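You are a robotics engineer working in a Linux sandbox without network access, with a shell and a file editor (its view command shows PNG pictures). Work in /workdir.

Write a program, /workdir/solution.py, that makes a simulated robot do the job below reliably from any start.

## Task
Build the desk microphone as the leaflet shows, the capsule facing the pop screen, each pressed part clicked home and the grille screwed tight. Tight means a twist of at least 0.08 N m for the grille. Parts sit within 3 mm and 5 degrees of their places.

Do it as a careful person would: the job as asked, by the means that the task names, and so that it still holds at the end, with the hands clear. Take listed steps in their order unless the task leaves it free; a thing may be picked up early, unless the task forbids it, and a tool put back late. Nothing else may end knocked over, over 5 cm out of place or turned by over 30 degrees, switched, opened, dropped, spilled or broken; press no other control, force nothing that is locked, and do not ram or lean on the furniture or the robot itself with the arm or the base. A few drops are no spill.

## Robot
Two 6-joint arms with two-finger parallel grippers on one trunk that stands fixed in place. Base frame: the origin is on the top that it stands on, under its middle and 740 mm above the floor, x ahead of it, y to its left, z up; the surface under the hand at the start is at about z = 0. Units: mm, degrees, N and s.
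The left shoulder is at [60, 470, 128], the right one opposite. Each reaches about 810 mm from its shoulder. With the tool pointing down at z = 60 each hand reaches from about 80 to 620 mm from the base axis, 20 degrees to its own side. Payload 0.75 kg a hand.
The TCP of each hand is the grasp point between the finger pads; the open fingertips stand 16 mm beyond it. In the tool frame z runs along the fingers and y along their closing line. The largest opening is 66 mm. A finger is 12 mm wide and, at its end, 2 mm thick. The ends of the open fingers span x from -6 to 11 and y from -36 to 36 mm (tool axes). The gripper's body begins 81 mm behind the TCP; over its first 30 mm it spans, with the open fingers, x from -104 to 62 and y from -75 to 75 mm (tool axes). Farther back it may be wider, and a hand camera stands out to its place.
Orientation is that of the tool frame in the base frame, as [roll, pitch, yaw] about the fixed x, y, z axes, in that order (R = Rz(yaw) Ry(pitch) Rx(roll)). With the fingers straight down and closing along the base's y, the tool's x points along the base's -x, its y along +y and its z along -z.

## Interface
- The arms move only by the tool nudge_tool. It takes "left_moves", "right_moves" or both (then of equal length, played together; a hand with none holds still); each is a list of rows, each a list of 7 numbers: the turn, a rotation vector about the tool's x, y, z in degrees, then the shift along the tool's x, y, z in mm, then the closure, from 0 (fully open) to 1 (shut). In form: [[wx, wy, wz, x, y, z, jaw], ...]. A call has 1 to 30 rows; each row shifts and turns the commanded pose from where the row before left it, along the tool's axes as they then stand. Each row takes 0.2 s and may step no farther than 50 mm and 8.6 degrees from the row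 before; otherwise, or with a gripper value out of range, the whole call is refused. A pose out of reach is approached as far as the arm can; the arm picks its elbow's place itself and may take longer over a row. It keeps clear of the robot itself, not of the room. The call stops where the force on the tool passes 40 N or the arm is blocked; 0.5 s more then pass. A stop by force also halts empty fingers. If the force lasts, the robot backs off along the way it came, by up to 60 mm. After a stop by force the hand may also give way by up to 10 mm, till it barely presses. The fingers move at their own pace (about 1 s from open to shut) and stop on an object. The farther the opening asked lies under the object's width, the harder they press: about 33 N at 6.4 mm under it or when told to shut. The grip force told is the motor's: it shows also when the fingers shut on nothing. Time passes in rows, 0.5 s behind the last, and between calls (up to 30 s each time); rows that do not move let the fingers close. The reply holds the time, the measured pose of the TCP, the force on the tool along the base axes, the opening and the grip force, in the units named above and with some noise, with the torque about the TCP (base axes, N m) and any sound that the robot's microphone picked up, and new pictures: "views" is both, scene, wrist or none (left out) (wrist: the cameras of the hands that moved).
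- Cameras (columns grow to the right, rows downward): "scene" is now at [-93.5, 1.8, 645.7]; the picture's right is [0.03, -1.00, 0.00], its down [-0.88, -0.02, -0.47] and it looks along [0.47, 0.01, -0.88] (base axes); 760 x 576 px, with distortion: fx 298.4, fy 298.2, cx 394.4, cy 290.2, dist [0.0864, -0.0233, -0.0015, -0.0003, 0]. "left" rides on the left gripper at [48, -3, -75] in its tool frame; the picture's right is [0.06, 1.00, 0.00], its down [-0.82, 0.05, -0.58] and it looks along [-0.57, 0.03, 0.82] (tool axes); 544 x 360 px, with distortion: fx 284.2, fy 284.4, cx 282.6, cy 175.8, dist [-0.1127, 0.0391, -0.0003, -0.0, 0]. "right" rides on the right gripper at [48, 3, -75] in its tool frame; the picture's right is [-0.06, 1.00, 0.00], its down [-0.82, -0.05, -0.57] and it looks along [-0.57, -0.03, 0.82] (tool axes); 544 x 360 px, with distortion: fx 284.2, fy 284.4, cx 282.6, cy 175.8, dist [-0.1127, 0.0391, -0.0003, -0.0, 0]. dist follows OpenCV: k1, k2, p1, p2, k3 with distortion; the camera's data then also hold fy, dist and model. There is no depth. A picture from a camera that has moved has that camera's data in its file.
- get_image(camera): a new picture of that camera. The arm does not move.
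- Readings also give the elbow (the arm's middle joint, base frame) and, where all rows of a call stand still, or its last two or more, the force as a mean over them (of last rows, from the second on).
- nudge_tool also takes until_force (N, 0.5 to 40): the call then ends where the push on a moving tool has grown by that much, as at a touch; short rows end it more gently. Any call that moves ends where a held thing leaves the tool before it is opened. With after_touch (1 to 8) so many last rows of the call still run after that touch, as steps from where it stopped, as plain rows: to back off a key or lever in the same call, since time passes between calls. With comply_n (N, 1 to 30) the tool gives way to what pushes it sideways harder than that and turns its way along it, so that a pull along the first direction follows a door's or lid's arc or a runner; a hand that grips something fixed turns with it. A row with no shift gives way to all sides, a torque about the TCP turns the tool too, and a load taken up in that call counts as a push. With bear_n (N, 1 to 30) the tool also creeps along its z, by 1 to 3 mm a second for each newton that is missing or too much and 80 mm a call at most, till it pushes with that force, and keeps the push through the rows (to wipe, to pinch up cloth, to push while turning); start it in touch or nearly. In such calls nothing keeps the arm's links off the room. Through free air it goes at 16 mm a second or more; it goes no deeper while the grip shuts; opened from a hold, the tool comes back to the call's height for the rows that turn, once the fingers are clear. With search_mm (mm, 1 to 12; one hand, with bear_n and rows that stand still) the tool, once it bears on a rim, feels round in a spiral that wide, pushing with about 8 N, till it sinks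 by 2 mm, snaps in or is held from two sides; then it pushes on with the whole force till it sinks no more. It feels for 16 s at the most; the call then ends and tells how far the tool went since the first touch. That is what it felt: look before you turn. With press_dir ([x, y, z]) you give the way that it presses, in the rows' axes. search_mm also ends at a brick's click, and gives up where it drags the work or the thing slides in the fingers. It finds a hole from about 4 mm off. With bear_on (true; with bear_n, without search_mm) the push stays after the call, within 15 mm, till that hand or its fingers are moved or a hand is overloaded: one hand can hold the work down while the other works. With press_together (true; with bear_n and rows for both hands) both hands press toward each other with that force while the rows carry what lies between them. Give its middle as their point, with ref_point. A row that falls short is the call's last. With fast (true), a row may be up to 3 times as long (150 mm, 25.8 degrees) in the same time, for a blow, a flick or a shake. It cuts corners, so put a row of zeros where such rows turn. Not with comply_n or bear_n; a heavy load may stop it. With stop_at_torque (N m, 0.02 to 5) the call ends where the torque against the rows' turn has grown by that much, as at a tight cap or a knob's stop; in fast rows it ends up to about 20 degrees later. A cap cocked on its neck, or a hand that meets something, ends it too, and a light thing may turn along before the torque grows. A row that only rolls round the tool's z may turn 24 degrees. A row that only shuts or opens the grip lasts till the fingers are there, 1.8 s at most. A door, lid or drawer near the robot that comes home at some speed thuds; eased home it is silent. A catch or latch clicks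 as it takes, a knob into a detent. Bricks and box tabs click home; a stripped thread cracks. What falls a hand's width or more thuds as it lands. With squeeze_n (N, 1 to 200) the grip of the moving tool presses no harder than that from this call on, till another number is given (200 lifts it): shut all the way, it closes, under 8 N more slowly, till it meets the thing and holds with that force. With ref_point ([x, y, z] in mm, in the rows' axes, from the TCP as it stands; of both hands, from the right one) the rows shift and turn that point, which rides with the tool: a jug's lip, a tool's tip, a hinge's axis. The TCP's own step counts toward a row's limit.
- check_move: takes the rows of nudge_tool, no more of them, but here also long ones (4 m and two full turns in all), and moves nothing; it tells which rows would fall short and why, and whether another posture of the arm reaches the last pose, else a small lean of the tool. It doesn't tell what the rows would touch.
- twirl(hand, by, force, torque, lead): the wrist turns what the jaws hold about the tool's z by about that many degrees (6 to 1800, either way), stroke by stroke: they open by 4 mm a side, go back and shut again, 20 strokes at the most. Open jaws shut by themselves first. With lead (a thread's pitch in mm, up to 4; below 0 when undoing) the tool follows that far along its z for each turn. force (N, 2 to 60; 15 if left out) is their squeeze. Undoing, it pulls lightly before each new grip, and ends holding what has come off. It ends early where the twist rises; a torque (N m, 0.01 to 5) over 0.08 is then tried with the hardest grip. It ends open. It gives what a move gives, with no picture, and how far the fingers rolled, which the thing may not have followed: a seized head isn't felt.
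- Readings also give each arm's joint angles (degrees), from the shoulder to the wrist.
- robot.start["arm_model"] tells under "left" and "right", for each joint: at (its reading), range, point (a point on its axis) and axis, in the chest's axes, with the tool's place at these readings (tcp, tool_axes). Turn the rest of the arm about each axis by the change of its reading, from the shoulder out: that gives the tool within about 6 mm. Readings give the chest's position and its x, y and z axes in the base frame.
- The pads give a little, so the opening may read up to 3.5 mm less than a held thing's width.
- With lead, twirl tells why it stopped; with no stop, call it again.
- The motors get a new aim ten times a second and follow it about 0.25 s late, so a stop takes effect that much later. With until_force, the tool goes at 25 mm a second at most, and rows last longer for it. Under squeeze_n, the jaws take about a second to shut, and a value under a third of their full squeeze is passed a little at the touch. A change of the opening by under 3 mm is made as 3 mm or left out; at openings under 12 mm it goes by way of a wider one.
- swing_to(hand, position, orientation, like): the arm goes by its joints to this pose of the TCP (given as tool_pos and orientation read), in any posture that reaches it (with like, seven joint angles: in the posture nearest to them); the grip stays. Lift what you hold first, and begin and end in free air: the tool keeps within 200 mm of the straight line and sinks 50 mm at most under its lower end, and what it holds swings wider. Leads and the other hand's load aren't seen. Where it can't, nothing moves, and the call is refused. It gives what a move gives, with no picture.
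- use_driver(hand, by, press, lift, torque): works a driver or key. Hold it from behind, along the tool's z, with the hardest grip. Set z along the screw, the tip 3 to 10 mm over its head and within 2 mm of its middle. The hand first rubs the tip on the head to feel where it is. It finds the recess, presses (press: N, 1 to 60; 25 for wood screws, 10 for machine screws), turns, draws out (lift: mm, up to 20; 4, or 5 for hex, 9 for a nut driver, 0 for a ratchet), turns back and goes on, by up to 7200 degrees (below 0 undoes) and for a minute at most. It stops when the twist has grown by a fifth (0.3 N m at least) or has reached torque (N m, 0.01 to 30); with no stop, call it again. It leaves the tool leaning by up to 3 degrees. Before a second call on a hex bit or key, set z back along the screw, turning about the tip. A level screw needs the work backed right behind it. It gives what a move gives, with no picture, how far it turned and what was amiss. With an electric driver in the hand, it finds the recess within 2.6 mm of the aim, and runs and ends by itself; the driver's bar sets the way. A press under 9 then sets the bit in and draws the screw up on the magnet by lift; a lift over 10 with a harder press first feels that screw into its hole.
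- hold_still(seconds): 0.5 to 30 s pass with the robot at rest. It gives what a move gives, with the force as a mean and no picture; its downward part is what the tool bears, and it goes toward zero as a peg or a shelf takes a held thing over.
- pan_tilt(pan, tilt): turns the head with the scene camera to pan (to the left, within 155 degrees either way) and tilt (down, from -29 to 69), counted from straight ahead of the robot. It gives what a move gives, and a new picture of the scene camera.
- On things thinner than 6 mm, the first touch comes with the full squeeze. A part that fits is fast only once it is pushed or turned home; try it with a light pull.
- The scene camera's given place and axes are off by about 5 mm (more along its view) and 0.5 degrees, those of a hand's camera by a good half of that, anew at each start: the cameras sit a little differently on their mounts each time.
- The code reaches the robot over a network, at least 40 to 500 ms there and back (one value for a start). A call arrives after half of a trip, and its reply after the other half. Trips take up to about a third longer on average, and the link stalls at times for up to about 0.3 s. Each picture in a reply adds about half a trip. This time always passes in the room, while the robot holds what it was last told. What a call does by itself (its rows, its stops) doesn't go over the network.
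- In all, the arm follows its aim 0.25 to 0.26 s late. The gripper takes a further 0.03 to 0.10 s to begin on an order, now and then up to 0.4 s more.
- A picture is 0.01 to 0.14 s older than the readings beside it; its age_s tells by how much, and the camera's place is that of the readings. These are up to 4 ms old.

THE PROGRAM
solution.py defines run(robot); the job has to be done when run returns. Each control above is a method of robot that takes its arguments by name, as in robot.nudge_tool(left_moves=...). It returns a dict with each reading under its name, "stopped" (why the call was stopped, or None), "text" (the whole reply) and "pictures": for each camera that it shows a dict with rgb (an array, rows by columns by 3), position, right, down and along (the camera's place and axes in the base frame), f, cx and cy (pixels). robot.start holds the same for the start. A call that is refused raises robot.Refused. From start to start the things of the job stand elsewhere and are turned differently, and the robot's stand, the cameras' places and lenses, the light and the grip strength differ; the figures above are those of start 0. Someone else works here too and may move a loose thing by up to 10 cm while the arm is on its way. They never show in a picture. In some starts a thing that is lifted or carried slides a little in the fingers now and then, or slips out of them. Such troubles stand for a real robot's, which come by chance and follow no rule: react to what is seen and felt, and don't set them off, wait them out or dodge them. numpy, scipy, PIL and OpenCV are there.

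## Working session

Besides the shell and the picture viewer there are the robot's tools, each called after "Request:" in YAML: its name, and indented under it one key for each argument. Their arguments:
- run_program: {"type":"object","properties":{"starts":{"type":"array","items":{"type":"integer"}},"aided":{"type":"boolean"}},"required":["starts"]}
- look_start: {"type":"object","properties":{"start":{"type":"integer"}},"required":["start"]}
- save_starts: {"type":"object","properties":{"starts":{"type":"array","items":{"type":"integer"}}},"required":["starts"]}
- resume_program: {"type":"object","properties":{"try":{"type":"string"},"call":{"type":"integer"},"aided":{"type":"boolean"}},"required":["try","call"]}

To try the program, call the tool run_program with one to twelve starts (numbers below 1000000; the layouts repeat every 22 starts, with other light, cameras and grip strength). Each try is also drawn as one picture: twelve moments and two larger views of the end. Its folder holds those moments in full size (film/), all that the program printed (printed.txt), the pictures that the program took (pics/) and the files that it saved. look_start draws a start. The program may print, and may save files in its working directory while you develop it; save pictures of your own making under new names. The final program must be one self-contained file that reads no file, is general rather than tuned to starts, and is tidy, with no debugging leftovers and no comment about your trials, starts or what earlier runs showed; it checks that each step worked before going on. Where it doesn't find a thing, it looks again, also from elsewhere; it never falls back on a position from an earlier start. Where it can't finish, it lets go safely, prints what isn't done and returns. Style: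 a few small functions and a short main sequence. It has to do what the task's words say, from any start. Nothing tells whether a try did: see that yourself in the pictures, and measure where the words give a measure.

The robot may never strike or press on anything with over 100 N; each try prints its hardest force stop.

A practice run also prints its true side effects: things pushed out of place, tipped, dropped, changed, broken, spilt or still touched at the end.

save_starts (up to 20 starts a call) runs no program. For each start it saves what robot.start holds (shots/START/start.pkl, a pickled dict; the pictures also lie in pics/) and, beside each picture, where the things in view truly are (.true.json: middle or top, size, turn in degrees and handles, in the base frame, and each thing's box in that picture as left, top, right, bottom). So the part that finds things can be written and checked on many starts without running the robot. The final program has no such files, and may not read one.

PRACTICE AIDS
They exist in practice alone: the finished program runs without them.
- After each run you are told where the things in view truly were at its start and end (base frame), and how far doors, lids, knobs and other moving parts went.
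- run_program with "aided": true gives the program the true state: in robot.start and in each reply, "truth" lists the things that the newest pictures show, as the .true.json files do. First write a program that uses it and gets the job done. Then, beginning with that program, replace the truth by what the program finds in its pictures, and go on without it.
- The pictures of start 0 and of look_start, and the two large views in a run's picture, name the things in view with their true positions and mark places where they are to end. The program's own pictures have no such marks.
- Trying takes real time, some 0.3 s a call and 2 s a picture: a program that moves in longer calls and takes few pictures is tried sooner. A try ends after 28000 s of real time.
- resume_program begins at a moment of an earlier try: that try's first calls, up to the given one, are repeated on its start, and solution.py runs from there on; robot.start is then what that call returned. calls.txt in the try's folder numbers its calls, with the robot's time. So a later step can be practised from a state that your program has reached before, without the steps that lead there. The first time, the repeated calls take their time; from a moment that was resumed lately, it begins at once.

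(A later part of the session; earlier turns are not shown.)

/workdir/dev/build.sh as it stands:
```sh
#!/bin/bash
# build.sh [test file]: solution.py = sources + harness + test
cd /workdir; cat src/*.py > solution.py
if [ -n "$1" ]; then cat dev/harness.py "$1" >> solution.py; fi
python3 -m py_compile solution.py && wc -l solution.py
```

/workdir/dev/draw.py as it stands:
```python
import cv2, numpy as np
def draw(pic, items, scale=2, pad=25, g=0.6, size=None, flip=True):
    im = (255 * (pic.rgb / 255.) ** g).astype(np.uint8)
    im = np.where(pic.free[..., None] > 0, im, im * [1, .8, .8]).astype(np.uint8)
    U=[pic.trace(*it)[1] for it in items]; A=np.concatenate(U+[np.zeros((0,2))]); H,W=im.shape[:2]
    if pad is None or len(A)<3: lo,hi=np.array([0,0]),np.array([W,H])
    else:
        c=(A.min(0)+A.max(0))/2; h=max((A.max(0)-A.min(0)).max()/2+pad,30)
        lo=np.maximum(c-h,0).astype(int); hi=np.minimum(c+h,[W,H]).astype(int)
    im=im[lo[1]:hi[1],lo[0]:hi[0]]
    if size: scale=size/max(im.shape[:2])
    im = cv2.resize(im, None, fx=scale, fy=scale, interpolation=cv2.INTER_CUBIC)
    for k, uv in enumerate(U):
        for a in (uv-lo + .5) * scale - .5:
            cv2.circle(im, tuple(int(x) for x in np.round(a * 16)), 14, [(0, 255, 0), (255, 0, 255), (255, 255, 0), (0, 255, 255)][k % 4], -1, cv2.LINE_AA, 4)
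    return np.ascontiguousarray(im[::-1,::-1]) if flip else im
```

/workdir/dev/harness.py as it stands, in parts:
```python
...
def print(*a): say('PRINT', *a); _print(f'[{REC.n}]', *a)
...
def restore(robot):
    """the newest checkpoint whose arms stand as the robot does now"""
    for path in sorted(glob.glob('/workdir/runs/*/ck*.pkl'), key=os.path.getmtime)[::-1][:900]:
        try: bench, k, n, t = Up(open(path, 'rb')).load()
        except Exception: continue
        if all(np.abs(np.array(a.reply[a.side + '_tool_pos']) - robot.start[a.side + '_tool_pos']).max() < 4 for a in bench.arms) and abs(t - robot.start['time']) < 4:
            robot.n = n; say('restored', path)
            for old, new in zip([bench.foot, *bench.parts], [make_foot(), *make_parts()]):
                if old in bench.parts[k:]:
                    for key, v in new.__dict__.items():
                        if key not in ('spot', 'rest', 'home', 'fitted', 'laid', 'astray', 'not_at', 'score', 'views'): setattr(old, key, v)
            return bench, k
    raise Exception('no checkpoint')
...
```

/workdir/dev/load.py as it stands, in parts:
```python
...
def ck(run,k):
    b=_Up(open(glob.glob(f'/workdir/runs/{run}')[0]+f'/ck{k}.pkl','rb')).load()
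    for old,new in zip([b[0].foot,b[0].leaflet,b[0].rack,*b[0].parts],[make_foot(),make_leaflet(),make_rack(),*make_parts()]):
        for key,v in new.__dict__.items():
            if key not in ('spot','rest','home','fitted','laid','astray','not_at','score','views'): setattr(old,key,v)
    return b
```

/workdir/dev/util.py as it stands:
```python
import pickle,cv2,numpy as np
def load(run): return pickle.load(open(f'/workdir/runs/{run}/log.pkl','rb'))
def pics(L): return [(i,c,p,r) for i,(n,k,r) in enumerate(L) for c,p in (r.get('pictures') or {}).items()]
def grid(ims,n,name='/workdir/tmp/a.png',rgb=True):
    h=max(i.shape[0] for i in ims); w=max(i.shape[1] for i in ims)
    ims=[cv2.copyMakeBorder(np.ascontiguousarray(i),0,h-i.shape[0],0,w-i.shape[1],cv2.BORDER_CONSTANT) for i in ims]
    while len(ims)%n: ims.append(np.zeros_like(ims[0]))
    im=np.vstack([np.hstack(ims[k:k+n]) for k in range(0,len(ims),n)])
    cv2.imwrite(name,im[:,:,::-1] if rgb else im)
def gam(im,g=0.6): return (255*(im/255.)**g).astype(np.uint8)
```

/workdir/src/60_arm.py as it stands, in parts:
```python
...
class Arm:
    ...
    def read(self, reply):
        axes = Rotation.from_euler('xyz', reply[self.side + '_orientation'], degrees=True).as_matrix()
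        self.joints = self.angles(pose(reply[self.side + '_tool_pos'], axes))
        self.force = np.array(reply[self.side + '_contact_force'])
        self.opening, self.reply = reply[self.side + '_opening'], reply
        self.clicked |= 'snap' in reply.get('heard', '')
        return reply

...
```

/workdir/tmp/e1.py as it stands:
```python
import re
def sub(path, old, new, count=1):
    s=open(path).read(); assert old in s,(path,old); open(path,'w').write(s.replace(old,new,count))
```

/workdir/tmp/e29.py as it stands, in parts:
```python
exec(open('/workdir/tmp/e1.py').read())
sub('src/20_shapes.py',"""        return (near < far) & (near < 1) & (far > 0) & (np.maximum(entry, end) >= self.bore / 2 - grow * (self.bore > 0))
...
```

Request:
run_program:
  starts: [26,28,20,14,18,29,30,31,41,32,44,45]
  aided: true

```text
start 26: the program ran to its end; ended at 382 s after 252 calls; force stops 0; side effects: desk board is still touched; picture: runs/025_start26/film.png
truly, at the start (base frame, mm): microphone foot middle [106.0, 122.0, 37.0], turned -1.0 degrees; stem tube middle [221.0, 268.0, 15.0], turned -178.0 degrees; rubber damper middle [304.0, 300.0, 6.0], turned 95.0 degrees; brass band middle [25.0, 248.0, 5.0], turned 110.0 degrees; body sleeve middle [289.0, 134.0, 32.0], turned 129.0 degrees; gain knob middle [-10.0, -103.0, 9.0], turned 162.0 degrees; bottom cup middle [312.0, 53.0, 13.0], turned -164.0 degrees; circuit board middle [210.0, -264.0, 37.0], turned -104.0 degrees; capsule deck middle [63.0, -89.0, 12.0], turned 71.0 degrees; capsule middle [37.0, -266.0, 6.0], turned 54.0 degrees; grille middle [248.0, -173.0, 25.0], turned 105.0 degrees; pop screen middle [185.0, -366.0, 109.0], turned -104.0 degrees; parts rack middle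 [197.0, -317.0, 10.0], turned -104.0 degrees; microphone leaflet middle [481.0, 64.0, 133.0], turned -91.0 degrees
truly, at the end (base frame, mm): microphone foot middle [106.0, 122.0, 37.0], turned -1.0 degrees; brass band middle [25.0, 248.0, 5.0], turned 110.0 degrees; body sleeve middle [289.0, 134.0, 32.0], turned 129.0 degrees; gain knob middle [94.0, 90.0, 29.0], turned -162.0 degrees; bottom cup middle [141.0, 121.0, 73.0], turned 179.0 degrees; circuit board middle [209.0, -266.0, 62.0], turned -104.0 degrees; capsule deck middle [63.0, -89.0, 12.0], turned 71.0 degrees; capsule middle [37.0, -266.0, 6.0], turned 54.0 degrees; grille middle [248.0, -173.0, 25.0], turned 105.0 degrees; pop screen middle [184.0, -368.0, 109.0], turned -104.0 degrees; parts rack middle [196.0, -319.0, 10.0], turned -104.0 degrees; microphone leaflet middle [481.0, 64.0, 133.0], turned -91.0 degrees
e 1501, in lift
    stayed, came = (rack.fit(picture, inv(camera) @ rack.pose(), np.diag([4, 9, 16, 25, 25, 1]), cover)[0]
    ^^^^^^^^^^^^
  File "solution.py", line 1501, in <genexpr>
    stayed, came = (rack.fit(picture, inv(camera) @ rack.pose(), np.diag([4, 9, 16, 25, 25, 1]), cover)[0]
                    ~~~~~~~~^^^^^^^^^^^^^^^^^^^^^^^^^^^^^^^^^^^^^^^^^^^^^^^^^^^^^^^^^^^^^^^^^^^^^^^^^^^
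  File "solution.py", line 497, in fit
    quality, T, covariance = picture.fit(self.solids(), prior, covariance, cover, tries)
                             ~~~~~~~~~~~^^^^^^^^^^^^^^^^^^^^^^^^^^^^^^^^^^^^^^^^^^^^^^^^
  File "solution.py", line 1768, in fit
    fr = sys._getframe(2); th = fr.f_locals.get('thing') or fr.f_locals['arm'].load; name = getattr(th, 'name', '?')
                                                            ~~~~~~~~~~~^^^^^^^
KeyError: "local variable ''arm'' is not defined"

calls 252 time 381.4 cpu 77

start 28: the program ran to its end; ended at 467 s after 280 calls; force stops 0; side effects: desk board is still touched; picture: runs/025_start28/film.png
truly, at the start (base frame, mm): microphone foot middle [157.0, 103.0, 37.0], turned -166.0 degrees; stem tube middle [132.0, -22.0, 15.0], turned -78.0 degrees; rubber damper middle [213.0, -271.0, 6.0], turned -122.0 degrees; brass band middle [207.0, -110.0, 5.0], turned 173.0 degrees; body sleeve middle [-38.0, -116.0, 32.0], turned -166.0 degrees; gain knob middle [282.0, 287.0, 9.0], turned -132.0 degrees; bottom cup middle [333.0, -145.0, 13.0], turned 169.0 degrees; circuit board middle [-3.0, 188.0, 37.0], turned 98.0 degrees; capsule deck middle [-7.0, 105.0, 12.0], turned -89.0 degrees; capsule middle [256.0, 408.0, 6.0], turned 20.0 degrees; grille middle [163.0, 327.0, 25.0], turned -178.0 degrees; pop screen middle [-17.0, 292.0, 109.0], turned 98.0 degrees; parts rack middle [-11.0, 242.0, 10.0], turned 98.0 degrees
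truly, at the end (base frame, mm): microphone foot middle [157.0, 103.0, 37.0], turned -166.0 degrees; rubber damper middle [123.0, 94.0, 53.0], turned 154.0 degrees; brass band middle [207.0, -110.0, 5.0], turned 173.0 degrees; body sleeve middle [-38.0, -116.0, 32.0], turned -166.0 degrees; gain knob middle [161.0, 137.0, 29.0], turned -168.0 degrees; bottom cup middle [123.0, 94.0, 73.0], turned -165.0 degrees; circuit board middle [-2.0, 189.0, 62.0], turned 98.0 degrees; capsule deck middle [-7.0, 105.0, 12.0], turned -89.0 degrees; capsule middle [256.0, 408.0, 6.0], turned 20.0 degrees; grille middle [163.0, 327.0, 25.0], turned -178.0 degrees; pop screen middle [-18.0, 293.0, 109.0], turned 98.0 degrees; parts rack middle [-11.0, 243.0, 10.0], turned 98.0 degrees; microphone leaflet middle [-199.0, -99.0, 133.0], turned 87.0 degrees
[148] Trying again: the rubber damper is not where it was.
e 1501, in lift
    stayed, came = (rack.fit(picture, inv(camera) @ rack.pose(), np.diag([4, 9, 16, 25, 25, 1]), cover)[0]
    ^^^^^^^^^^^^
  File "solution.py", line 1501, in <genexpr>
    stayed, came = (rack.fit(picture, inv(camera) @ rack.pose(), np.diag([4, 9, 16, 25, 25, 1]), cover)[0]
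                    ~~~~~~~~^^^^^^^^^^^^^^^^^^^^^^^^^^^^^^^^^^^^^^^^^^^^^^^^^^^^^^^^^^^^^^^^^^^^^^^^^^^
  File "solution.py", line 497, in fit
    quality, T, covariance = picture.fit(self.solids(), prior, covariance, cover, tries)
                             ~~~~~~~~~~~^^^^^^^^^^^^^^^^^^^^^^^^^^^^^^^^^^^^^^^^^^^^^^^^
  File "solution.py", line 1768, in fit
    fr = sys._getframe(2); th = fr.f_locals.get('thing') or fr.f_locals['arm'].load; name = getattr(th, 'name', '?')
                                                            ~~~~~~~~~~~^^^^^^^
KeyError: "local variable ''arm'' is not defined"

calls 280 time 466.7 cpu 124

start 20: the program ran to its end; ended at 386 s after 264 calls; force stops 0; side effects: desk board is still touched; picture: runs/025_start20/film.png
truly, at the start (base frame, mm): microphone foot middle [259.0, -45.0, 37.0], turned 90.0 degrees; stem tube middle [83.0, 33.0, 15.0], turned -85.0 degrees; rubber damper middle [81.0, 104.0, 6.0], turned -75.0 degrees; brass band middle [163.0, 212.0, 5.0], turned -168.0 degrees; body sleeve middle [57.0, 270.0, 32.0], turned -71.0 degrees; gain knob middle [73.0, -341.0, 9.0], turned -20.0 degrees; bottom cup middle [256.0, 127.0, 13.0], turned -122.0 degrees; circuit board middle [256.0, -192.0, 37.0], turned -74.0 degrees; capsule deck middle [164.0, -203.0, 12.0], turned -27.0 degrees; capsule middle [48.0, -258.0, 6.0], turned -112.0 degrees; grille middle [55.0, -131.0, 25.0], turned 155.0 degrees; pop screen middle [285.0, -293.0, 109.0], turned -74.0 degrees; microphone leaflet middle [474.0, 87.0, 133.0], turned -95.0 degrees; parts rack middle [271.0, -245.0, 10.0], turned -74.0 degrees
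truly, at the end (base frame, mm): microphone foot middle [259.0, -45.0, 37.0], turned 90.0 degrees; stem tube middle [259.0, -9.0, 33.0], turned -91.0 degrees; rubber damper middle [259.0, -10.0, 53.0], turned -58.0 degrees; brass band middle [163.0, 212.0, 5.0], turned -168.0 degrees; body sleeve middle [57.0, 270.0, 32.0], turned -71.0 degrees; gain knob middle [291.0, -57.0, 29.0], turned -30.0 degrees; bottom cup middle [259.0, -10.0, 73.0], turned -90.0 degrees; circuit board middle [255.0, -193.0, 59.0], turned -74.0 degrees; capsule deck middle [164.0, -203.0, 12.0], turned -27.0 degrees; capsule middle [48.0, -258.0, 6.0], turned -112.0 degrees; grille middle [55.0, -131.0, 25.0], turned 155.0 degrees; pop screen middle [285.0, -294.0, 109.0], turned -74.0 degrees; parts rack middle [271.0, -246.0, 10.0], turned -74.0 degrees; microphone leaflet middle [474.0, 87.0, 133.0], turned -95.0 degrees
e 1501, in lift
    stayed, came = (rack.fit(picture, inv(camera) @ rack.pose(), np.diag([4, 9, 16, 25, 25, 1]), cover)[0]
    ^^^^^^^^^^^^
  File "solution.py", line 1501, in <genexpr>
    stayed, came = (rack.fit(picture, inv(camera) @ rack.pose(), np.diag([4, 9, 16, 25, 25, 1]), cover)[0]
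                    ~~~~~~~~^^^^^^^^^^^^^^^^^^^^^^^^^^^^^^^^^^^^^^^^^^^^^^^^^^^^^^^^^^^^^^^^^^^^^^^^^^^
  File "solution.py", line 497, in fit
    quality, T, covariance = picture.fit(self.solids(), prior, covariance, cover, tries)
                             ~~~~~~~~~~~^^^^^^^^^^^^^^^^^^^^^^^^^^^^^^^^^^^^^^^^^^^^^^^^
  File "solution.py", line 1768, in fit
    fr = sys._getframe(2); th = fr.f_locals.get('thing') or fr.f_locals['arm'].load; name = getattr(th, 'name', '?')
                                                            ~~~~~~~~~~~^^^^^^^
KeyError: "local variable ''arm'' is not defined"

calls 264 time 385.6 cpu 74

start 14: the program ran to its end; ended at 424 s after 262 calls; force stops 0; side effects: desk board is still touched; picture: runs/025_start14/film.png
truly, at the start (base frame, mm): microphone foot middle [181.0, 30.0, 37.0], turned -5.0 degrees; stem tube middle [47.0, -214.0, 15.0], turned -55.0 degrees; rubber damper middle [318.0, 54.0, 6.0], turned -116.0 degrees; brass band middle [38.0, 198.0, 5.0], turned -3.0 degrees; body sleeve middle [273.0, 189.0, 32.0], turned -122.0 degrees; gain knob middle [112.0, -273.0, 9.0], turned 6.0 degrees; bottom cup middle [227.0, 376.0, 13.0], turned 130.0 degrees; circuit board middle [263.0, -174.0, 37.0], turned -107.0 degrees; capsule deck middle [10.0, -122.0, 12.0], turned -37.0 degrees; capsule middle [354.0, -199.0, 6.0], turned 100.0 degrees; grille middle [-19.0, -297.0, 25.0], turned -30.0 degrees; pop screen middle [232.0, -274.0, 109.0], turned -107.0 degrees; microphone leaflet middle [507.0, 28.0, 133.0], turned -88.0 degrees; parts rack middle [247.0, -226.0, 10.0], turned -107.0 degrees
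truly, at the end (base frame, mm): microphone foot middle [181.0, 30.0, 37.0], turned -5.0 degrees; stem tube middle [216.0, 27.0, 33.0], turned -75.0 degrees; brass band middle [38.0, 198.0, 5.0], turned -3.0 degrees; body sleeve middle [273.0, 189.0, 32.0], turned -122.0 degrees; gain knob middle [166.0, -1.0, 29.0], turned -47.0 degrees; bottom cup middle [216.0, 27.0, 73.0], turned 174.0 degrees; circuit board middle [263.0, -176.0, 62.0], turned -107.0 degrees; capsule deck middle [10.0, -122.0, 12.0], turned -37.0 degrees; capsule middle [354.0, -199.0, 6.0], turned 100.0 degrees; grille middle [50.0, -324.0, 25.0], turned -113.0 degrees; pop screen middle [231.0, -275.0, 109.0], turned -107.0 degrees; parts rack middle [246.0, -227.0, 10.0], turned -107.0 degrees; microphone leaflet middle [507.0, 28.0, 133.0], turned -88.0 degrees
e 1501, in lift
    stayed, came = (rack.fit(picture, inv(camera) @ rack.pose(), np.diag([4, 9, 16, 25, 25, 1]), cover)[0]
    ^^^^^^^^^^^^
  File "solution.py", line 1501, in <genexpr>
    stayed, came = (rack.fit(picture, inv(camera) @ rack.pose(), np.diag([4, 9, 16, 25, 25, 1]), cover)[0]
                    ~~~~~~~~^^^^^^^^^^^^^^^^^^^^^^^^^^^^^^^^^^^^^^^^^^^^^^^^^^^^^^^^^^^^^^^^^^^^^^^^^^^
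  File "solution.py", line 497, in fit
    quality, T, covariance = picture.fit(self.solids(), prior, covariance, cover, tries)
                             ~~~~~~~~~~~^^^^^^^^^^^^^^^^^^^^^^^^^^^^^^^^^^^^^^^^^^^^^^^^
  File "solution.py", line 1768, in fit
    fr = sys._getframe(2); th = fr.f_locals.get('thing') or fr.f_locals['arm'].load; name = getattr(th, 'name', '?')
                                                            ~~~~~~~~~~~^^^^^^^
KeyError: "local variable ''arm'' is not defined"

calls 262 time 424.2 cpu 83

start 18: the program ran to its end; ended at 429 s after 272 calls; force stops 0; side effects: desk board is still touched; picture: runs/025_start18/film.png
truly, at the start (base frame, mm): microphone foot middle [165.0, -23.0, 37.0], turned -85.0 degrees; stem tube middle [43.0, -100.0, 15.0], turned 119.0 degrees; rubber damper middle [16.0, 198.0, 6.0], turned -138.0 degrees; brass band middle [200.0, 125.0, 5.0], turned -9.0 degrees; body sleeve middle [110.0, 149.0, 32.0], turned -77.0 degrees; gain knob middle [306.0, -85.0, 9.0], turned 82.0 degrees; bottom cup middle [215.0, 261.0, 13.0], turned -130.0 degrees; circuit board middle [256.0, -182.0, 37.0], turned -106.0 degrees; capsule deck middle [102.0, -268.0, 12.0], turned 4.0 degrees; capsule middle [182.0, -406.0, 6.0], turned 128.0 degrees; grille middle [69.0, -176.0, 25.0], turned 10.0 degrees; pop screen middle [227.0, -283.0, 109.0], turned -106.0 degrees; microphone leaflet middle [488.0, 33.0, 133.0], turned -87.0 degrees; parts rack middle [240.0, -235.0, 10.0], turned -106.0 degrees
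truly, at the end (base frame, mm): microphone foot middle [165.0, -23.0, 37.0], turned -85.0 degrees; brass band middle [200.0, 125.0, 5.0], turned -9.0 degrees; body sleeve middle [110.0, 149.0, 32.0], turned -77.0 degrees; gain knob middle [132.0, -14.0, 29.0], turned 112.0 degrees; bottom cup middle [168.0, -58.0, 73.0], turned -84.0 degrees; circuit board middle [254.0, -183.0, 62.0], turned -106.0 degrees; capsule deck middle [102.0, -268.0, 12.0], turned 4.0 degrees; capsule middle [182.0, -406.0, 6.0], turned 128.0 degrees; grille middle [69.0, -176.0, 25.0], turned 10.0 degrees; pop screen middle [226.0, -284.0, 109.0], turned -106.0 degrees; parts rack middle [240.0, -236.0, 10.0], turned -106.0 degrees; microphone leaflet middle [488.0, 33.0, 133.0], turned -87.0 degrees
e 1501, in lift
    stayed, came = (rack.fit(picture, inv(camera) @ rack.pose(), np.diag([4, 9, 16, 25, 25, 1]), cover)[0]
    ^^^^^^^^^^^^
  File "solution.py", line 1501, in <genexpr>
    stayed, came = (rack.fit(picture, inv(camera) @ rack.pose(), np.diag([4, 9, 16, 25, 25, 1]), cover)[0]
                    ~~~~~~~~^^^^^^^^^^^^^^^^^^^^^^^^^^^^^^^^^^^^^^^^^^^^^^^^^^^^^^^^^^^^^^^^^^^^^^^^^^^
  File "solution.py", line 497, in fit
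    quality, T, covariance = picture.fit(self.solids(), prior, covariance, cover, tries)
                             ~~~~~~~~~~~^^^^^^^^^^^^^^^^^^^^^^^^^^^^^^^^^^^^^^^^^^^^^^^^
  File "solution.py", line 1768, in fit
    fr = sys._getframe(2); th = fr.f_locals.get('thing') or fr.f_locals['arm'].load; name = getattr(th, 'name', '?')
                                                            ~~~~~~~~~~~^^^^^^^
KeyError: "local variable ''arm'' is not defined"

calls 272 time 428.6 cpu 74

start 29: the program ran to its end; ended at 488 s after 262 calls; force stops 0; side effects: desk board is still touched; picture: runs/025_start29/film.png
truly, at the start (base frame, mm): microphone foot middle [154.0, -7.0, 37.0], turned 77.0 degrees; stem tube middle [178.0, 152.0, 15.0], turned -5.0 degrees; rubber damper middle [336.0, 63.0, 6.0], turned -43.0 degrees; brass band middle [175.0, 291.0, 5.0], turned -104.0 degrees; body sleeve middle [300.0, 216.0, 32.0], turned -3.0 degrees; gain knob middle [262.0, 26.0, 9.0], turned 156.0 degrees; bottom cup middle [27.0, 165.0, 13.0], turned -30.0 degrees; circuit board middle [261.0, -187.0, 37.0], turned -91.0 degrees; capsule deck middle [163.0, -162.0, 12.0], turned 51.0 degrees; capsule middle [78.0, -305.0, 6.0], turned -169.0 degrees; grille middle [-24.0, -105.0, 25.0], turned 66.0 degrees; pop screen middle [258.0, -292.0, 109.0], turned -91.0 degrees; microphone leaflet middle [495.0, 11.0, 133.0], turned -88.0 degrees; parts rack middle [259.0, -242.0, 10.0], turned -91.0 degrees
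truly, at the end (base frame, mm): microphone foot middle [154.0, -7.0, 37.0], turned 77.0 degrees; brass band middle [175.0, 291.0, 5.0], turned -104.0 degrees; body sleeve middle [300.0, 216.0, 32.0], turned -3.0 degrees; gain knob middle [182.0, -26.0, 29.0], turned 135.0 degrees; bottom cup middle [162.0, 27.0, 73.0], turned -103.0 degrees; circuit board middle [261.0, -187.0, 62.0], turned -91.0 degrees; capsule deck middle [163.0, -162.0, 12.0], turned 51.0 degrees; capsule middle [78.0, -305.0, 6.0], turned -169.0 degrees; grille middle [-24.0, -105.0, 25.0], turned 66.0 degrees; pop screen middle [258.0, -292.0, 109.0], turned -92.0 degrees; parts rack middle [259.0, -242.0, 10.0], turned -92.0 degrees; microphone leaflet middle [495.0, 11.0, 133.0], turned -88.0 degrees
[195] Trying again: the bottom cup is not where it was.
e 1501, in lift
    stayed, came = (rack.fit(picture, inv(camera) @ rack.pose(), np.diag([4, 9, 16, 25, 25, 1]), cover)[0]
    ^^^^^^^^^^^^
  File "solution.py", line 1501, in <genexpr>
    stayed, came = (rack.fit(picture, inv(camera) @ rack.pose(), np.diag([4, 9, 16, 25, 25, 1]), cover)[0]
                    ~~~~~~~~^^^^^^^^^^^^^^^^^^^^^^^^^^^^^^^^^^^^^^^^^^^^^^^^^^^^^^^^^^^^^^^^^^^^^^^^^^^
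  File "solution.py", line 497, in fit
    quality, T, covariance = picture.fit(self.solids(), prior, covariance, cover, tries)
                             ~~~~~~~~~~~^^^^^^^^^^^^^^^^^^^^^^^^^^^^^^^^^^^^^^^^^^^^^^^^
  File "solution.py", line 1768, in fit
    fr = sys._getframe(2); th = fr.f_locals.get('thing') or fr.f_locals['arm'].load; name = getattr(th, 'name', '?')
                                                            ~~~~~~~~~~~^^^^^^^
KeyError: "local variable ''arm'' is not defined"

calls 262 time 487.6 cpu 82

start 30: the program ran to its end; ended at 402 s after 263 calls; force stops 0; side effects: desk board is still touched; picture: runs/025_start30/film.png
truly, at the start (base frame, mm): microphone foot middle [117.0, 129.0, 37.0], turned 8.0 degrees; stem tube middle [261.0, 130.0, 15.0], turned 100.0 degrees; rubber damper middle [-24.0, 243.0, 6.0], turned -54.0 degrees; brass band middle [90.0, 335.0, 5.0], turned 152.0 degrees; body sleeve middle [172.0, -13.0, 32.0], turned 25.0 degrees; gain knob middle [-26.0, -321.0, 9.0], turned 171.0 degrees; bottom cup middle [210.0, 365.0, 13.0], turned -121.0 degrees; circuit board middle [110.0, -114.0, 37.0], turned -103.0 degrees; capsule deck middle [-19.0, -114.0, 12.0], turned -116.0 degrees; capsule middle [248.0, -103.0, 6.0], turned -5.0 degrees; grille middle [146.0, -329.0, 25.0], turned -118.0 degrees; pop screen middle [86.0, -216.0, 109.0], turned -103.0 degrees; microphone leaflet middle [454.0, 76.0, 133.0], turned -87.0 degrees
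truly, at the end (base frame, mm): microphone foot middle [117.0, 129.0, 37.0], turned 8.0 degrees; stem tube middle [151.0, 133.0, 33.0], turned 95.0 degrees; brass band middle [90.0, 335.0, 5.0], turned 152.0 degrees; body sleeve middle [172.0, -13.0, 32.0], turned 25.0 degrees; gain knob middle [109.0, 96.0, 29.0], turned 152.0 degrees; bottom cup middle [152.0, 134.0, 73.0], turned -172.0 degrees; circuit board middle [110.0, -113.0, 55.0], turned -103.0 degrees; capsule deck middle [-19.0, -114.0, 12.0], turned -116.0 degrees; grille middle [146.0, -329.0, 25.0], turned -118.0 degrees; pop screen middle [86.0, -215.0, 109.0], turned -103.0 degrees; parts rack middle [98.0, -167.0, 10.0], turned -103.0 degrees; microphone leaflet middle [454.0, 76.0, 133.0], turned -87.0 degrees
e 1501, in lift
    stayed, came = (rack.fit(picture, inv(camera) @ rack.pose(), np.diag([4, 9, 16, 25, 25, 1]), cover)[0]
    ^^^^^^^^^^^^
  File "solution.py", line 1501, in <genexpr>
    stayed, came = (rack.fit(picture, inv(camera) @ rack.pose(), np.diag([4, 9, 16, 25, 25, 1]), cover)[0]
                    ~~~~~~~~^^^^^^^^^^^^^^^^^^^^^^^^^^^^^^^^^^^^^^^^^^^^^^^^^^^^^^^^^^^^^^^^^^^^^^^^^^^
  File "solution.py", line 497, in fit
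    quality, T, covariance = picture.fit(self.solids(), prior, covariance, cover, tries)
                             ~~~~~~~~~~~^^^^^^^^^^^^^^^^^^^^^^^^^^^^^^^^^^^^^^^^^^^^^^^^
  File "solution.py", line 1768, in fit
    fr = sys._getframe(2); th = fr.f_locals.get('thing') or fr.f_locals['arm'].load; name = getattr(th, 'name', '?')
                                                            ~~~~~~~~~~~^^^^^^^
KeyError: "local variable ''arm'' is not defined"

calls 263 time 402.2 cpu 80

start 31: the program ran to its end; ended at 424 s after 269 calls; force stops 0; side effects: desk board is still touched; picture: runs/025_start31/film.png
truly, at the start (base frame, mm): microphone foot middle [148.0, -9.0, 37.0], turned -104.0 degrees; stem tube middle [174.0, 266.0, 15.0], turned 155.0 degrees; rubber damper middle [17.0, 184.0, 6.0], turned -120.0 degrees; brass band middle [279.0, 126.0, 5.0], turned 126.0 degrees; body sleeve middle [307.0, -19.0, 32.0], turned -59.0 degrees; gain knob middle [-13.0, -124.0, 9.0], turned -104.0 degrees; bottom cup middle [192.0, 137.0, 13.0], turned -79.0 degrees; circuit board middle [213.0, -266.0, 37.0], turned -105.0 degrees; capsule deck middle [80.0, -283.0, 12.0], turned 160.0 degrees; capsule middle [338.0, -231.0, 6.0], turned 16.0 degrees; grille middle [220.0, -173.0, 25.0], turned 80.0 degrees; pop screen middle [186.0, -368.0, 109.0], turned -105.0 degrees; microphone leaflet middle [473.0, 43.0, 133.0], turned -91.0 degrees; parts rack middle [199.0, -320.0, 10.0], turned -105.0 degrees
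truly, at the end (base frame, mm): microphone foot middle [148.0, -9.0, 37.0], turned -104.0 degrees; brass band middle [279.0, 126.0, 5.0], turned 126.0 degrees; body sleeve middle [307.0, -19.0, 32.0], turned -59.0 degrees; gain knob middle [120.0, 10.0, 29.0], turned -167.0 degrees; bottom cup middle [140.0, -43.0, 73.0], turned -104.0 degrees; circuit board middle [213.0, -267.0, 63.0], turned -105.0 degrees; capsule deck middle [80.0, -283.0, 12.0], turned 160.0 degrees; capsule middle [338.0, -231.0, 6.0], turned 16.0 degrees; grille middle [220.0, -173.0, 25.0], turned 80.0 degrees; pop screen middle [185.0, -368.0, 109.0], turned -105.0 degrees; parts rack middle [199.0, -320.0, 10.0], turned -105.0 degrees; microphone leaflet middle [473.0, 43.0, 133.0], turned -91.0 degrees
e 1501, in lift
    stayed, came = (rack.fit(picture, inv(camera) @ rack.pose(), np.diag([4, 9, 16, 25, 25, 1]), cover)[0]
    ^^^^^^^^^^^^
  File "solution.py", line 1501, in <genexpr>
    stayed, came = (rack.fit(picture, inv(camera) @ rack.pose(), np.diag([4, 9, 16, 25, 25, 1]), cover)[0]
                    ~~~~~~~~^^^^^^^^^^^^^^^^^^^^^^^^^^^^^^^^^^^^^^^^^^^^^^^^^^^^^^^^^^^^^^^^^^^^^^^^^^^
  File "solution.py", line 497, in fit
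    quality, T, covariance = picture.fit(self.solids(), prior, covariance, cover, tries)
                             ~~~~~~~~~~~^^^^^^^^^^^^^^^^^^^^^^^^^^^^^^^^^^^^^^^^^^^^^^^^
  File "solution.py", line 1768, in fit
    fr = sys._getframe(2); th = fr.f_locals.get('thing') or fr.f_locals['arm'].load; name = getattr(th, 'name', '?')
                                                            ~~~~~~~~~~~^^^^^^^
KeyError: "local variable ''arm'' is not defined"

calls 269 time 423.7 cpu 87

start 41: the program ran to its end; ended at 416 s after 275 calls; force stops 0; side effects: desk board is still touched; picture: runs/025_start41/film.png
truly, at the start (base frame, mm): microphone foot middle [246.0, -22.0, 37.0], turned -5.0 degrees; stem tube middle [220.0, 203.0, 15.0], turned 77.0 degrees; rubber damper middle [72.0, 93.0, 6.0], turned -179.0 degrees; brass band middle [65.0, 260.0, 5.0], turned -87.0 degrees; body sleeve middle [156.0, 326.0, 32.0], turned -169.0 degrees; gain knob middle [180.0, -120.0, 9.0], turned 158.0 degrees; bottom cup middle [229.0, 121.0, 13.0], turned 29.0 degrees; circuit board middle [94.0, -262.0, 37.0], turned -56.0 degrees; capsule deck middle [369.0, -337.0, 12.0], turned -89.0 degrees; capsule middle [96.0, -172.0, 6.0], turned 50.0 degrees; grille middle [0.0, -129.0, 25.0], turned 166.0 degrees; pop screen middle [153.0, -349.0, 109.0], turned -56.0 degrees; microphone leaflet middle [483.0, -53.0, 133.0], turned -91.0 degrees; parts rack middle [125.0, -308.0, 10.0], turned -56.0 degrees
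truly, at the end (base frame, mm): microphone foot middle [246.0, -22.0, 37.0], turned -5.0 degrees; stem tube middle [281.0, -25.0, 33.0], turned 71.0 degrees; brass band middle [65.0, 260.0, 5.0], turned -87.0 degrees; body sleeve middle [156.0, 326.0, 32.0], turned -169.0 degrees; gain knob middle [231.0, -53.0, 29.0], turned 166.0 degrees; bottom cup middle [281.0, -25.0, 73.0], turned -4.0 degrees; circuit board middle [94.0, -264.0, 63.0], turned -56.0 degrees; capsule deck middle [369.0, -337.0, 12.0], turned -89.0 degrees; capsule middle [96.0, -172.0, 6.0], turned 50.0 degrees; grille middle [0.0, -129.0, 25.0], turned 166.0 degrees; pop screen middle [154.0, -350.0, 109.0], turned -56.0 degrees; parts rack middle [125.0, -309.0, 10.0], turned -56.0 degrees; microphone leaflet middle [483.0, -53.0, 133.0], turned -91.0 degrees
e 1501, in lift
    stayed, came = (rack.fit(picture, inv(camera) @ rack.pose(), np.diag([4, 9, 16, 25, 25, 1]), cover)[0]
    ^^^^^^^^^^^^
  File "solution.py", line 1501, in <genexpr>
    stayed, came = (rack.fit(picture, inv(camera) @ rack.pose(), np.diag([4, 9, 16, 25, 25, 1]), cover)[0]
                    ~~~~~~~~^^^^^^^^^^^^^^^^^^^^^^^^^^^^^^^^^^^^^^^^^^^^^^^^^^^^^^^^^^^^^^^^^^^^^^^^^^^
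  File "solution.py", line 497, in fit
    quality, T, covariance = picture.fit(self.solids(), prior, covariance, cover, tries)
                             ~~~~~~~~~~~^^^^^^^^^^^^^^^^^^^^^^^^^^^^^^^^^^^^^^^^^^^^^^^^
  File "solution.py", line 1768, in fit
    fr = sys._getframe(2); th = fr.f_locals.get('thing') or fr.f_locals['arm'].load; name = getattr(th, 'name', '?')
                                                            ~~~~~~~~~~~^^^^^^^
KeyError: "local variable ''arm'' is not defined"

calls 275 time 415.5 cpu 81

start 32: the program ran to its end; ended at 517 s after 315 calls; force stops 0; side effects: desk board is still touched; picture: runs/025_start32/film.png
truly, at the start (base frame, mm): microphone foot middle [203.0, 110.0, 37.0], turned -93.0 degrees; stem tube middle [68.0, -125.0, 15.0], turned -117.0 degrees; rubber damper middle [48.0, 216.0, 6.0], turned -127.0 degrees; brass band middle [87.0, 319.0, 5.0], turned -10.0 degrees; body sleeve middle [313.0, 206.0, 32.0], turned -115.0 degrees; gain knob middle [38.0, 70.0, 9.0], turned 116.0 degrees; bottom cup middle [176.0, 322.0, 13.0], turned 114.0 degrees; circuit board middle [142.0, -113.0, 37.0], turned -83.0 degrees; capsule deck middle [298.0, -69.0, 12.0], turned -17.0 degrees; capsule middle [250.0, -160.0, 6.0], turned -52.0 degrees; grille middle [44.0, -244.0, 25.0], turned 88.0 degrees; pop screen middle [156.0, -217.0, 109.0], turned -83.0 degrees; microphone leaflet middle [471.0, 93.0, 133.0], turned -91.0 degrees; parts rack middle [150.0, -168.0, 10.0], turned -83.0 degrees
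truly, at the end (base frame, mm): microphone foot middle [204.0, 110.0, 37.0], turned -93.0 degrees; brass band middle [87.0, 319.0, 5.0], turned -10.0 degrees; body sleeve middle [313.0, 206.0, 32.0], turned -115.0 degrees; gain knob middle [172.0, 124.0, 29.0], turned 7.0 degrees; circuit board middle [143.0, -115.0, 58.0], turned -82.0 degrees; capsule deck middle [298.0, -69.0, 12.0], turned -17.0 degrees; capsule middle [250.0, -160.0, 6.0], turned -52.0 degrees; grille middle [44.0, -244.0, 25.0], turned 88.0 degrees; pop screen middle [156.0, -218.0, 109.0], turned -83.0 degrees; parts rack middle [150.0, -169.0, 10.0], turned -82.0 degrees; microphone leaflet middle [471.0, 93.0, 133.0], turned -91.0 degrees
e 1501, in lift
    stayed, came = (rack.fit(picture, inv(camera) @ rack.pose(), np.diag([4, 9, 16, 25, 25, 1]), cover)[0]
    ^^^^^^^^^^^^
  File "solution.py", line 1501, in <genexpr>
    stayed, came = (rack.fit(picture, inv(camera) @ rack.pose(), np.diag([4, 9, 16, 25, 25, 1]), cover)[0]
                    ~~~~~~~~^^^^^^^^^^^^^^^^^^^^^^^^^^^^^^^^^^^^^^^^^^^^^^^^^^^^^^^^^^^^^^^^^^^^^^^^^^^
  File "solution.py", line 497, in fit
    quality, T, covariance = picture.fit(self.solids(), prior, covariance, cover, tries)
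                             ~~~~~~~~~~~^^^^^^^^^^^^^^^^^^^^^^^^^^^^^^^^^^^^^^^^^^^^^^^^
  File "solution.py", line 1768, in fit
    fr = sys._getframe(2); th = fr.f_locals.get('thing') or fr.f_locals['arm'].load; name = getattr(th, 'name', '?')
                                                            ~~~~~~~~~~~^^^^^^^
KeyError: "local variable ''arm'' is not defined"

calls 315 time 516.6 cpu 79

start 44: the program ran to its end; ended at 359 s after 243 calls; force stops 0; side effects: desk board is still touched; picture: runs/025_start44/film.png
truly, at the start (base frame, mm): microphone foot middle [213.0, 25.0, 37.0], turned 124.0 degrees; stem tube middle [50.0, 201.0, 15.0], turned 50.0 degrees; rubber damper middle [171.0, 181.0, 6.0], turned -154.0 degrees; brass band middle [111.0, 306.0, 5.0], turned 46.0 degrees; body sleeve middle [353.0, 255.0, 32.0], turned 2.0 degrees; gain knob middle [26.0, -187.0, 9.0], turned 173.0 degrees; bottom cup middle [251.0, 260.0, 13.0], turned 110.0 degrees; circuit board middle [310.0, -151.0, 37.0], turned -97.0 degrees; capsule deck middle [174.0, -265.0, 12.0], turned 108.0 degrees; capsule middle [77.0, -132.0, 6.0], turned -169.0 degrees; grille middle [380.0, -359.0, 25.0], turned 118.0 degrees; pop screen middle [297.0, -255.0, 109.0], turned -97.0 degrees; parts rack middle [304.0, -206.0, 10.0], turned -97.0 degrees; microphone leaflet middle [483.0, -55.0, 133.0], turned -83.0 degrees
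truly, at the end (base frame, mm): microphone foot middle [213.0, 25.0, 37.0], turned 124.0 degrees; stem tube middle [194.0, 54.0, 33.0], turned 64.0 degrees; brass band middle [111.0, 306.0, 5.0], turned 46.0 degrees; body sleeve middle [353.0, 255.0, 32.0], turned 2.0 degrees; gain knob middle [247.0, 33.0, 29.0], turned 152.0 degrees; bottom cup middle [194.0, 54.0, 73.0], turned 124.0 degrees; circuit board middle [311.0, -150.0, 61.0], turned -97.0 degrees; capsule deck middle [174.0, -265.0, 12.0], turned 108.0 degrees; capsule middle [77.0, -132.0, 6.0], turned -169.0 degrees; grille middle [380.0, -359.0, 25.0], turned 118.0 degrees; pop screen middle [297.0, -255.0, 109.0], turned -97.0 degrees; parts rack middle [304.0, -206.0, 10.0], turned -97.0 degrees; microphone leaflet middle [483.0, -55.0, 133.0], turned -83.0 degrees
e 1501, in lift
    stayed, came = (rack.fit(picture, inv(camera) @ rack.pose(), np.diag([4, 9, 16, 25, 25, 1]), cover)[0]
    ^^^^^^^^^^^^
  File "solution.py", line 1501, in <genexpr>
    stayed, came = (rack.fit(picture, inv(camera) @ rack.pose(), np.diag([4, 9, 16, 25, 25, 1]), cover)[0]
                    ~~~~~~~~^^^^^^^^^^^^^^^^^^^^^^^^^^^^^^^^^^^^^^^^^^^^^^^^^^^^^^^^^^^^^^^^^^^^^^^^^^^
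  File "solution.py", line 497, in fit
    quality, T, covariance = picture.fit(self.solids(), prior, covariance, cover, tries)
                             ~~~~~~~~~~~^^^^^^^^^^^^^^^^^^^^^^^^^^^^^^^^^^^^^^^^^^^^^^^^
  File "solution.py", line 1768, in fit
    fr = sys._getframe(2); th = fr.f_locals.get('thing') or fr.f_locals['arm'].load; name = getattr(th, 'name', '?')
                                                            ~~~~~~~~~~~^^^^^^^
KeyError: "local variable ''arm'' is not defined"

calls 243 time 359.4 cpu 71

start 45: the program ran to its end; ended at 456 s after 258 calls; force stops 0; side effects: desk board is still touched; picture: runs/025_start45/film.png
truly, at the start (base frame, mm): microphone foot middle [212.0, 55.0, 37.0], turned 43.0 degrees; stem tube middle [298.0, 278.0, 15.0], turned 143.0 degrees; rubber damper middle [135.0, 333.0, 6.0], turned 132.0 degrees; brass band middle [194.0, 214.0, 5.0], turned 45.0 degrees; body sleeve middle [4.0, 144.0, 32.0], turned 9.0 degrees; gain knob middle [-8.0, -228.0, 9.0], turned -128.0 degrees; bottom cup middle [106.0, 224.0, 13.0], turned 67.0 degrees; circuit board middle [320.0, -236.0, 37.0], turned -114.0 degrees; capsule deck middle [340.0, -131.0, 12.0], turned -20.0 degrees; capsule middle [66.0, -120.0, 6.0], turned -60.0 degrees; grille middle [162.0, -178.0, 25.0], turned 78.0 degrees; pop screen middle [279.0, -332.0, 109.0], turned -114.0 degrees; parts rack middle [299.0, -287.0, 10.0], turned -114.0 degrees; microphone leaflet middle [506.0, 80.0, 133.0], turned -91.0 degrees
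truly, at the end (base frame, mm): microphone foot middle [212.0, 55.0, 37.0], turned 43.0 degrees; stem tube middle [238.0, 78.0, 33.0], turned 129.0 degrees; brass band middle [194.0, 214.0, 5.0], turned 45.0 degrees; body sleeve middle [4.0, 144.0, 32.0], turned 9.0 degrees; gain knob middle [225.0, 23.0, 29.0], turned -167.0 degrees; bottom cup middle [237.0, 79.0, 73.0], turned 44.0 degrees; circuit board middle [320.0, -237.0, 61.0], turned -114.0 degrees; capsule deck middle [340.0, -131.0, 12.0], turned -20.0 degrees; capsule middle [66.0, -120.0, 6.0], turned -60.0 degrees; grille middle [162.0, -178.0, 25.0], turned 78.0 degrees; pop screen middle [278.0, -333.0, 109.0], turned -114.0 degrees; parts rack middle [298.0, -287.0, 10.0], turned -114.0 degrees; microphone leaflet middle [506.0, 80.0, 133.0], turned -91.0 degrees
[193] Trying again: the bottom cup is not where it was.
e 1501, in lift
    stayed, came = (rack.fit(picture, inv(camera) @ rack.pose(), np.diag([4, 9, 16, 25, 25, 1]), cover)[0]
    ^^^^^^^^^^^^
  File "solution.py", line 1501, in <genexpr>
    stayed, came = (rack.fit(picture, inv(camera) @ rack.pose(), np.diag([4, 9, 16, 25, 25, 1]), cover)[0]
                    ~~~~~~~~^^^^^^^^^^^^^^^^^^^^^^^^^^^^^^^^^^^^^^^^^^^^^^^^^^^^^^^^^^^^^^^^^^^^^^^^^^^
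  File "solution.py", line 497, in fit
    quality, T, covariance = picture.fit(self.solids(), prior, covariance, cover, tries)
                             ~~~~~~~~~~~^^^^^^^^^^^^^^^^^^^^^^^^^^^^^^^^^^^^^^^^^^^^^^^^
  File "solution.py", line 1768, in fit
    fr = sys._getframe(2); th = fr.f_locals.get('thing') or fr.f_locals['arm'].load; name = getattr(th, 'name', '?')
                                                            ~~~~~~~~~~~^^^^^^^
KeyError: "local variable ''arm'' is not defined"

calls 258 time 456.1 cpu 77
```

```bash
cd /workdir; python - <<'E'
exec(open('/workdir/tmp/e1.py').read())
sub('dev/harness.py',"fr = sys._getframe(2); th = fr.f_locals.get('thing') or fr.f_locals['arm'].load; name = getattr(th, 'name', '?')","fr = sys._getframe(2); name = getattr(sys._getframe(1).f_locals.get('self'), 'name', '?')")
E
dev/build.sh dev/t5.py; grep "====" runs/025_start26/dev.txt | tail -1
```

```text
1881 solution.py
[230 353] ==== 4 circuit board
```

Request:
resume_program:
  try: "runs/025_start26"
  call: 230
  aided: true

```text
start 26: the program ran to its end; ended at 353 s after 0 calls; force stops 0; side effects: none; picture: runs/026_start26/film.png
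truly, at the start (base frame, mm): microphone foot middle [106.0, 122.0, 37.0], turned -1.0 degrees; stem tube middle [221.0, 268.0, 15.0], turned -178.0 degrees; rubber damper middle [304.0, 300.0, 6.0], turned 95.0 degrees; brass band middle [25.0, 248.0, 5.0], turned 110.0 degrees; body sleeve middle [289.0, 134.0, 32.0], turned 129.0 degrees; gain knob middle [-10.0, -103.0, 9.0], turned 162.0 degrees; bottom cup middle [312.0, 53.0, 13.0], turned -164.0 degrees; circuit board middle [210.0, -264.0, 37.0], turned -104.0 degrees; capsule deck middle [63.0, -89.0, 12.0], turned 71.0 degrees; capsule middle [37.0, -266.0, 6.0], turned 54.0 degrees; grille middle [248.0, -173.0, 25.0], turned 105.0 degrees; pop screen middle [185.0, -366.0, 109.0], turned -104.0 degrees; parts rack middle [197.0, -317.0, 10.0], turned -104.0 degrees; microphone leaflet middle [481.0, 64.0, 133.0], turned -91.0 degrees
truly, at the end (base frame, mm): microphone foot middle [106.0, 122.0, 37.0], turned -1.0 degrees; brass band middle [25.0, 248.0, 5.0], turned 110.0 degrees; body sleeve middle [289.0, 134.0, 32.0], turned 129.0 degrees; gain knob middle [94.0, 90.0, 29.0], turned -162.0 degrees; bottom cup middle [141.0, 121.0, 73.0], turned 179.0 degrees; circuit board middle [210.0, -264.0, 37.0], turned -104.0 degrees; capsule deck middle [63.0, -89.0, 12.0], turned 71.0 degrees; capsule middle [37.0, -266.0, 6.0], turned 54.0 degrees; grille middle [248.0, -173.0, 25.0], turned 105.0 degrees; pop screen middle [185.0, -366.0, 109.0], turned -104.0 degrees; microphone leaflet middle [481.0, 64.0, 133.0], turned -91.0 degrees; parts rack middle [197.0, -317.0, 10.0], turned -104.0 degrees
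Traceback (most recent call last):
  File "solution.py", line 1792, in run
    try: main(REC)
         ~~~~^^^^^
  File "solution.py", line 1874, in main
    bench, k = restore(robot)
               ~~~~~~~^^^^^^^
  File "solution.py", line 1870, in restore
    raise Exception('no checkpoint')
Exception: no checkpoint

calls 0 time 353.3 cpu 1
```

```bash
cd /workdir; ls runs/025_start26 | head -30; sed -n 228,233p runs/025_start26/calls.txt | cut -c1-200; python - <<'E'
exec(open('/workdir/dev/load.py').read())
b,k,n,t=ck('025_start26',4); print(n,t,[a.reply[a.side+'_tool_pos'] for a in b.arms],[a.reply['time'] for a in b.arms])
L=pickle.load(open('runs/025_start26/calls.pkl','rb')); r=L[229][2]; print(r['left_tool_pos'],r['right_tool_pos'],r['time'])
E
ls runs/026_start26 runs/026_start26/pics | head -20
```

```text
calls.pkl
calls.txt
ck0.pkl
ck1.pkl
ck2.pkl
ck3.pkl
ck4.pkl
dev.txt
film
film.png
fits
fits.pkl
heads
pics
printed.txt
solution.py
228 351.7 s nudge_tool
229 352.5 s nudge_tool
230 353.3 s nudge_tool
231 354.0 s check_move
232 357.6 s nudge_tool
233 358.7 s pan_tilt
230 353.3 [[148.6, 128.0, 128.0], [338.3, -474.0, 302.0]] [353.3, 149.6]
[148.6, 128.0, 128.0] [333.2, -475.3, 304.5] 353.3
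runs/026_start26:
calls.pkl
calls.txt
dev.txt
film
film.png
fits.pkl
pics
printed.txt
solution.py

runs/026_start26/pics:
268_left.json
268_left.png
```

```bash
cd /workdir; python - <<'E'
exec(open('/workdir/tmp/e1.py').read())
sub('dev/harness.py',".max() < 4 for a in bench.arms) and abs(t - robot.start['time']) < 4:",".max() < 15 for a in bench.arms) and abs(t - robot.start['time']) < 1:")
E
dev/build.sh dev/t5.py
```

```text
1881 solution.py
```

Request:
resume_program:
  try: "runs/025_start26"
  call: 230
  aided: true

```text
start 26: the program ran to its end; ended at 1250 s after 498 calls; force stops 0; side effects: none; picture: runs/027_start26/film.png
truly, at the start (base frame, mm): microphone foot middle [106.0, 122.0, 37.0], turned -1.0 degrees; stem tube middle [221.0, 268.0, 15.0], turned -178.0 degrees; rubber damper middle [304.0, 300.0, 6.0], turned 95.0 degrees; brass band middle [25.0, 248.0, 5.0], turned 110.0 degrees; body sleeve middle [289.0, 134.0, 32.0], turned 129.0 degrees; gain knob middle [-10.0, -103.0, 9.0], turned 162.0 degrees; bottom cup middle [312.0, 53.0, 13.0], turned -164.0 degrees; circuit board middle [210.0, -264.0, 37.0], turned -104.0 degrees; capsule deck middle [63.0, -89.0, 12.0], turned 71.0 degrees; capsule middle [37.0, -266.0, 6.0], turned 54.0 degrees; grille middle [248.0, -173.0, 25.0], turned 105.0 degrees; pop screen middle [185.0, -366.0, 109.0], turned -104.0 degrees; parts rack middle [197.0, -317.0, 10.0], turned -104.0 degrees; microphone leaflet middle [481.0, 64.0, 133.0], turned -91.0 degrees
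truly, at the end (base frame, mm): microphone foot middle [106.0, 123.0, 37.0], turned 0.0 degrees; stem tube middle [142.0, 123.0, 33.0], turned 162.0 degrees; rubber damper middle [141.0, 123.0, 53.0], turned 47.0 degrees; brass band middle [142.0, 123.0, 73.0], turned 138.0 degrees; body sleeve middle [142.0, 123.0, 110.0], turned 105.0 degrees; gain knob middle [94.0, 91.0, 29.0], turned -161.0 degrees; capsule deck middle [141.0, 123.0, 147.0], turned 0.0 degrees; grille middle [141.0, 123.0, 184.0], turned -179.0 degrees; pop screen middle [46.0, 123.0, 122.0], turned 1.0 degrees; parts rack middle [195.0, -319.0, 10.0], turned -103.0 degrees
[300] Trying again: the brass band is not where it was.
calls 728 time 1249.5 cpu 134
```

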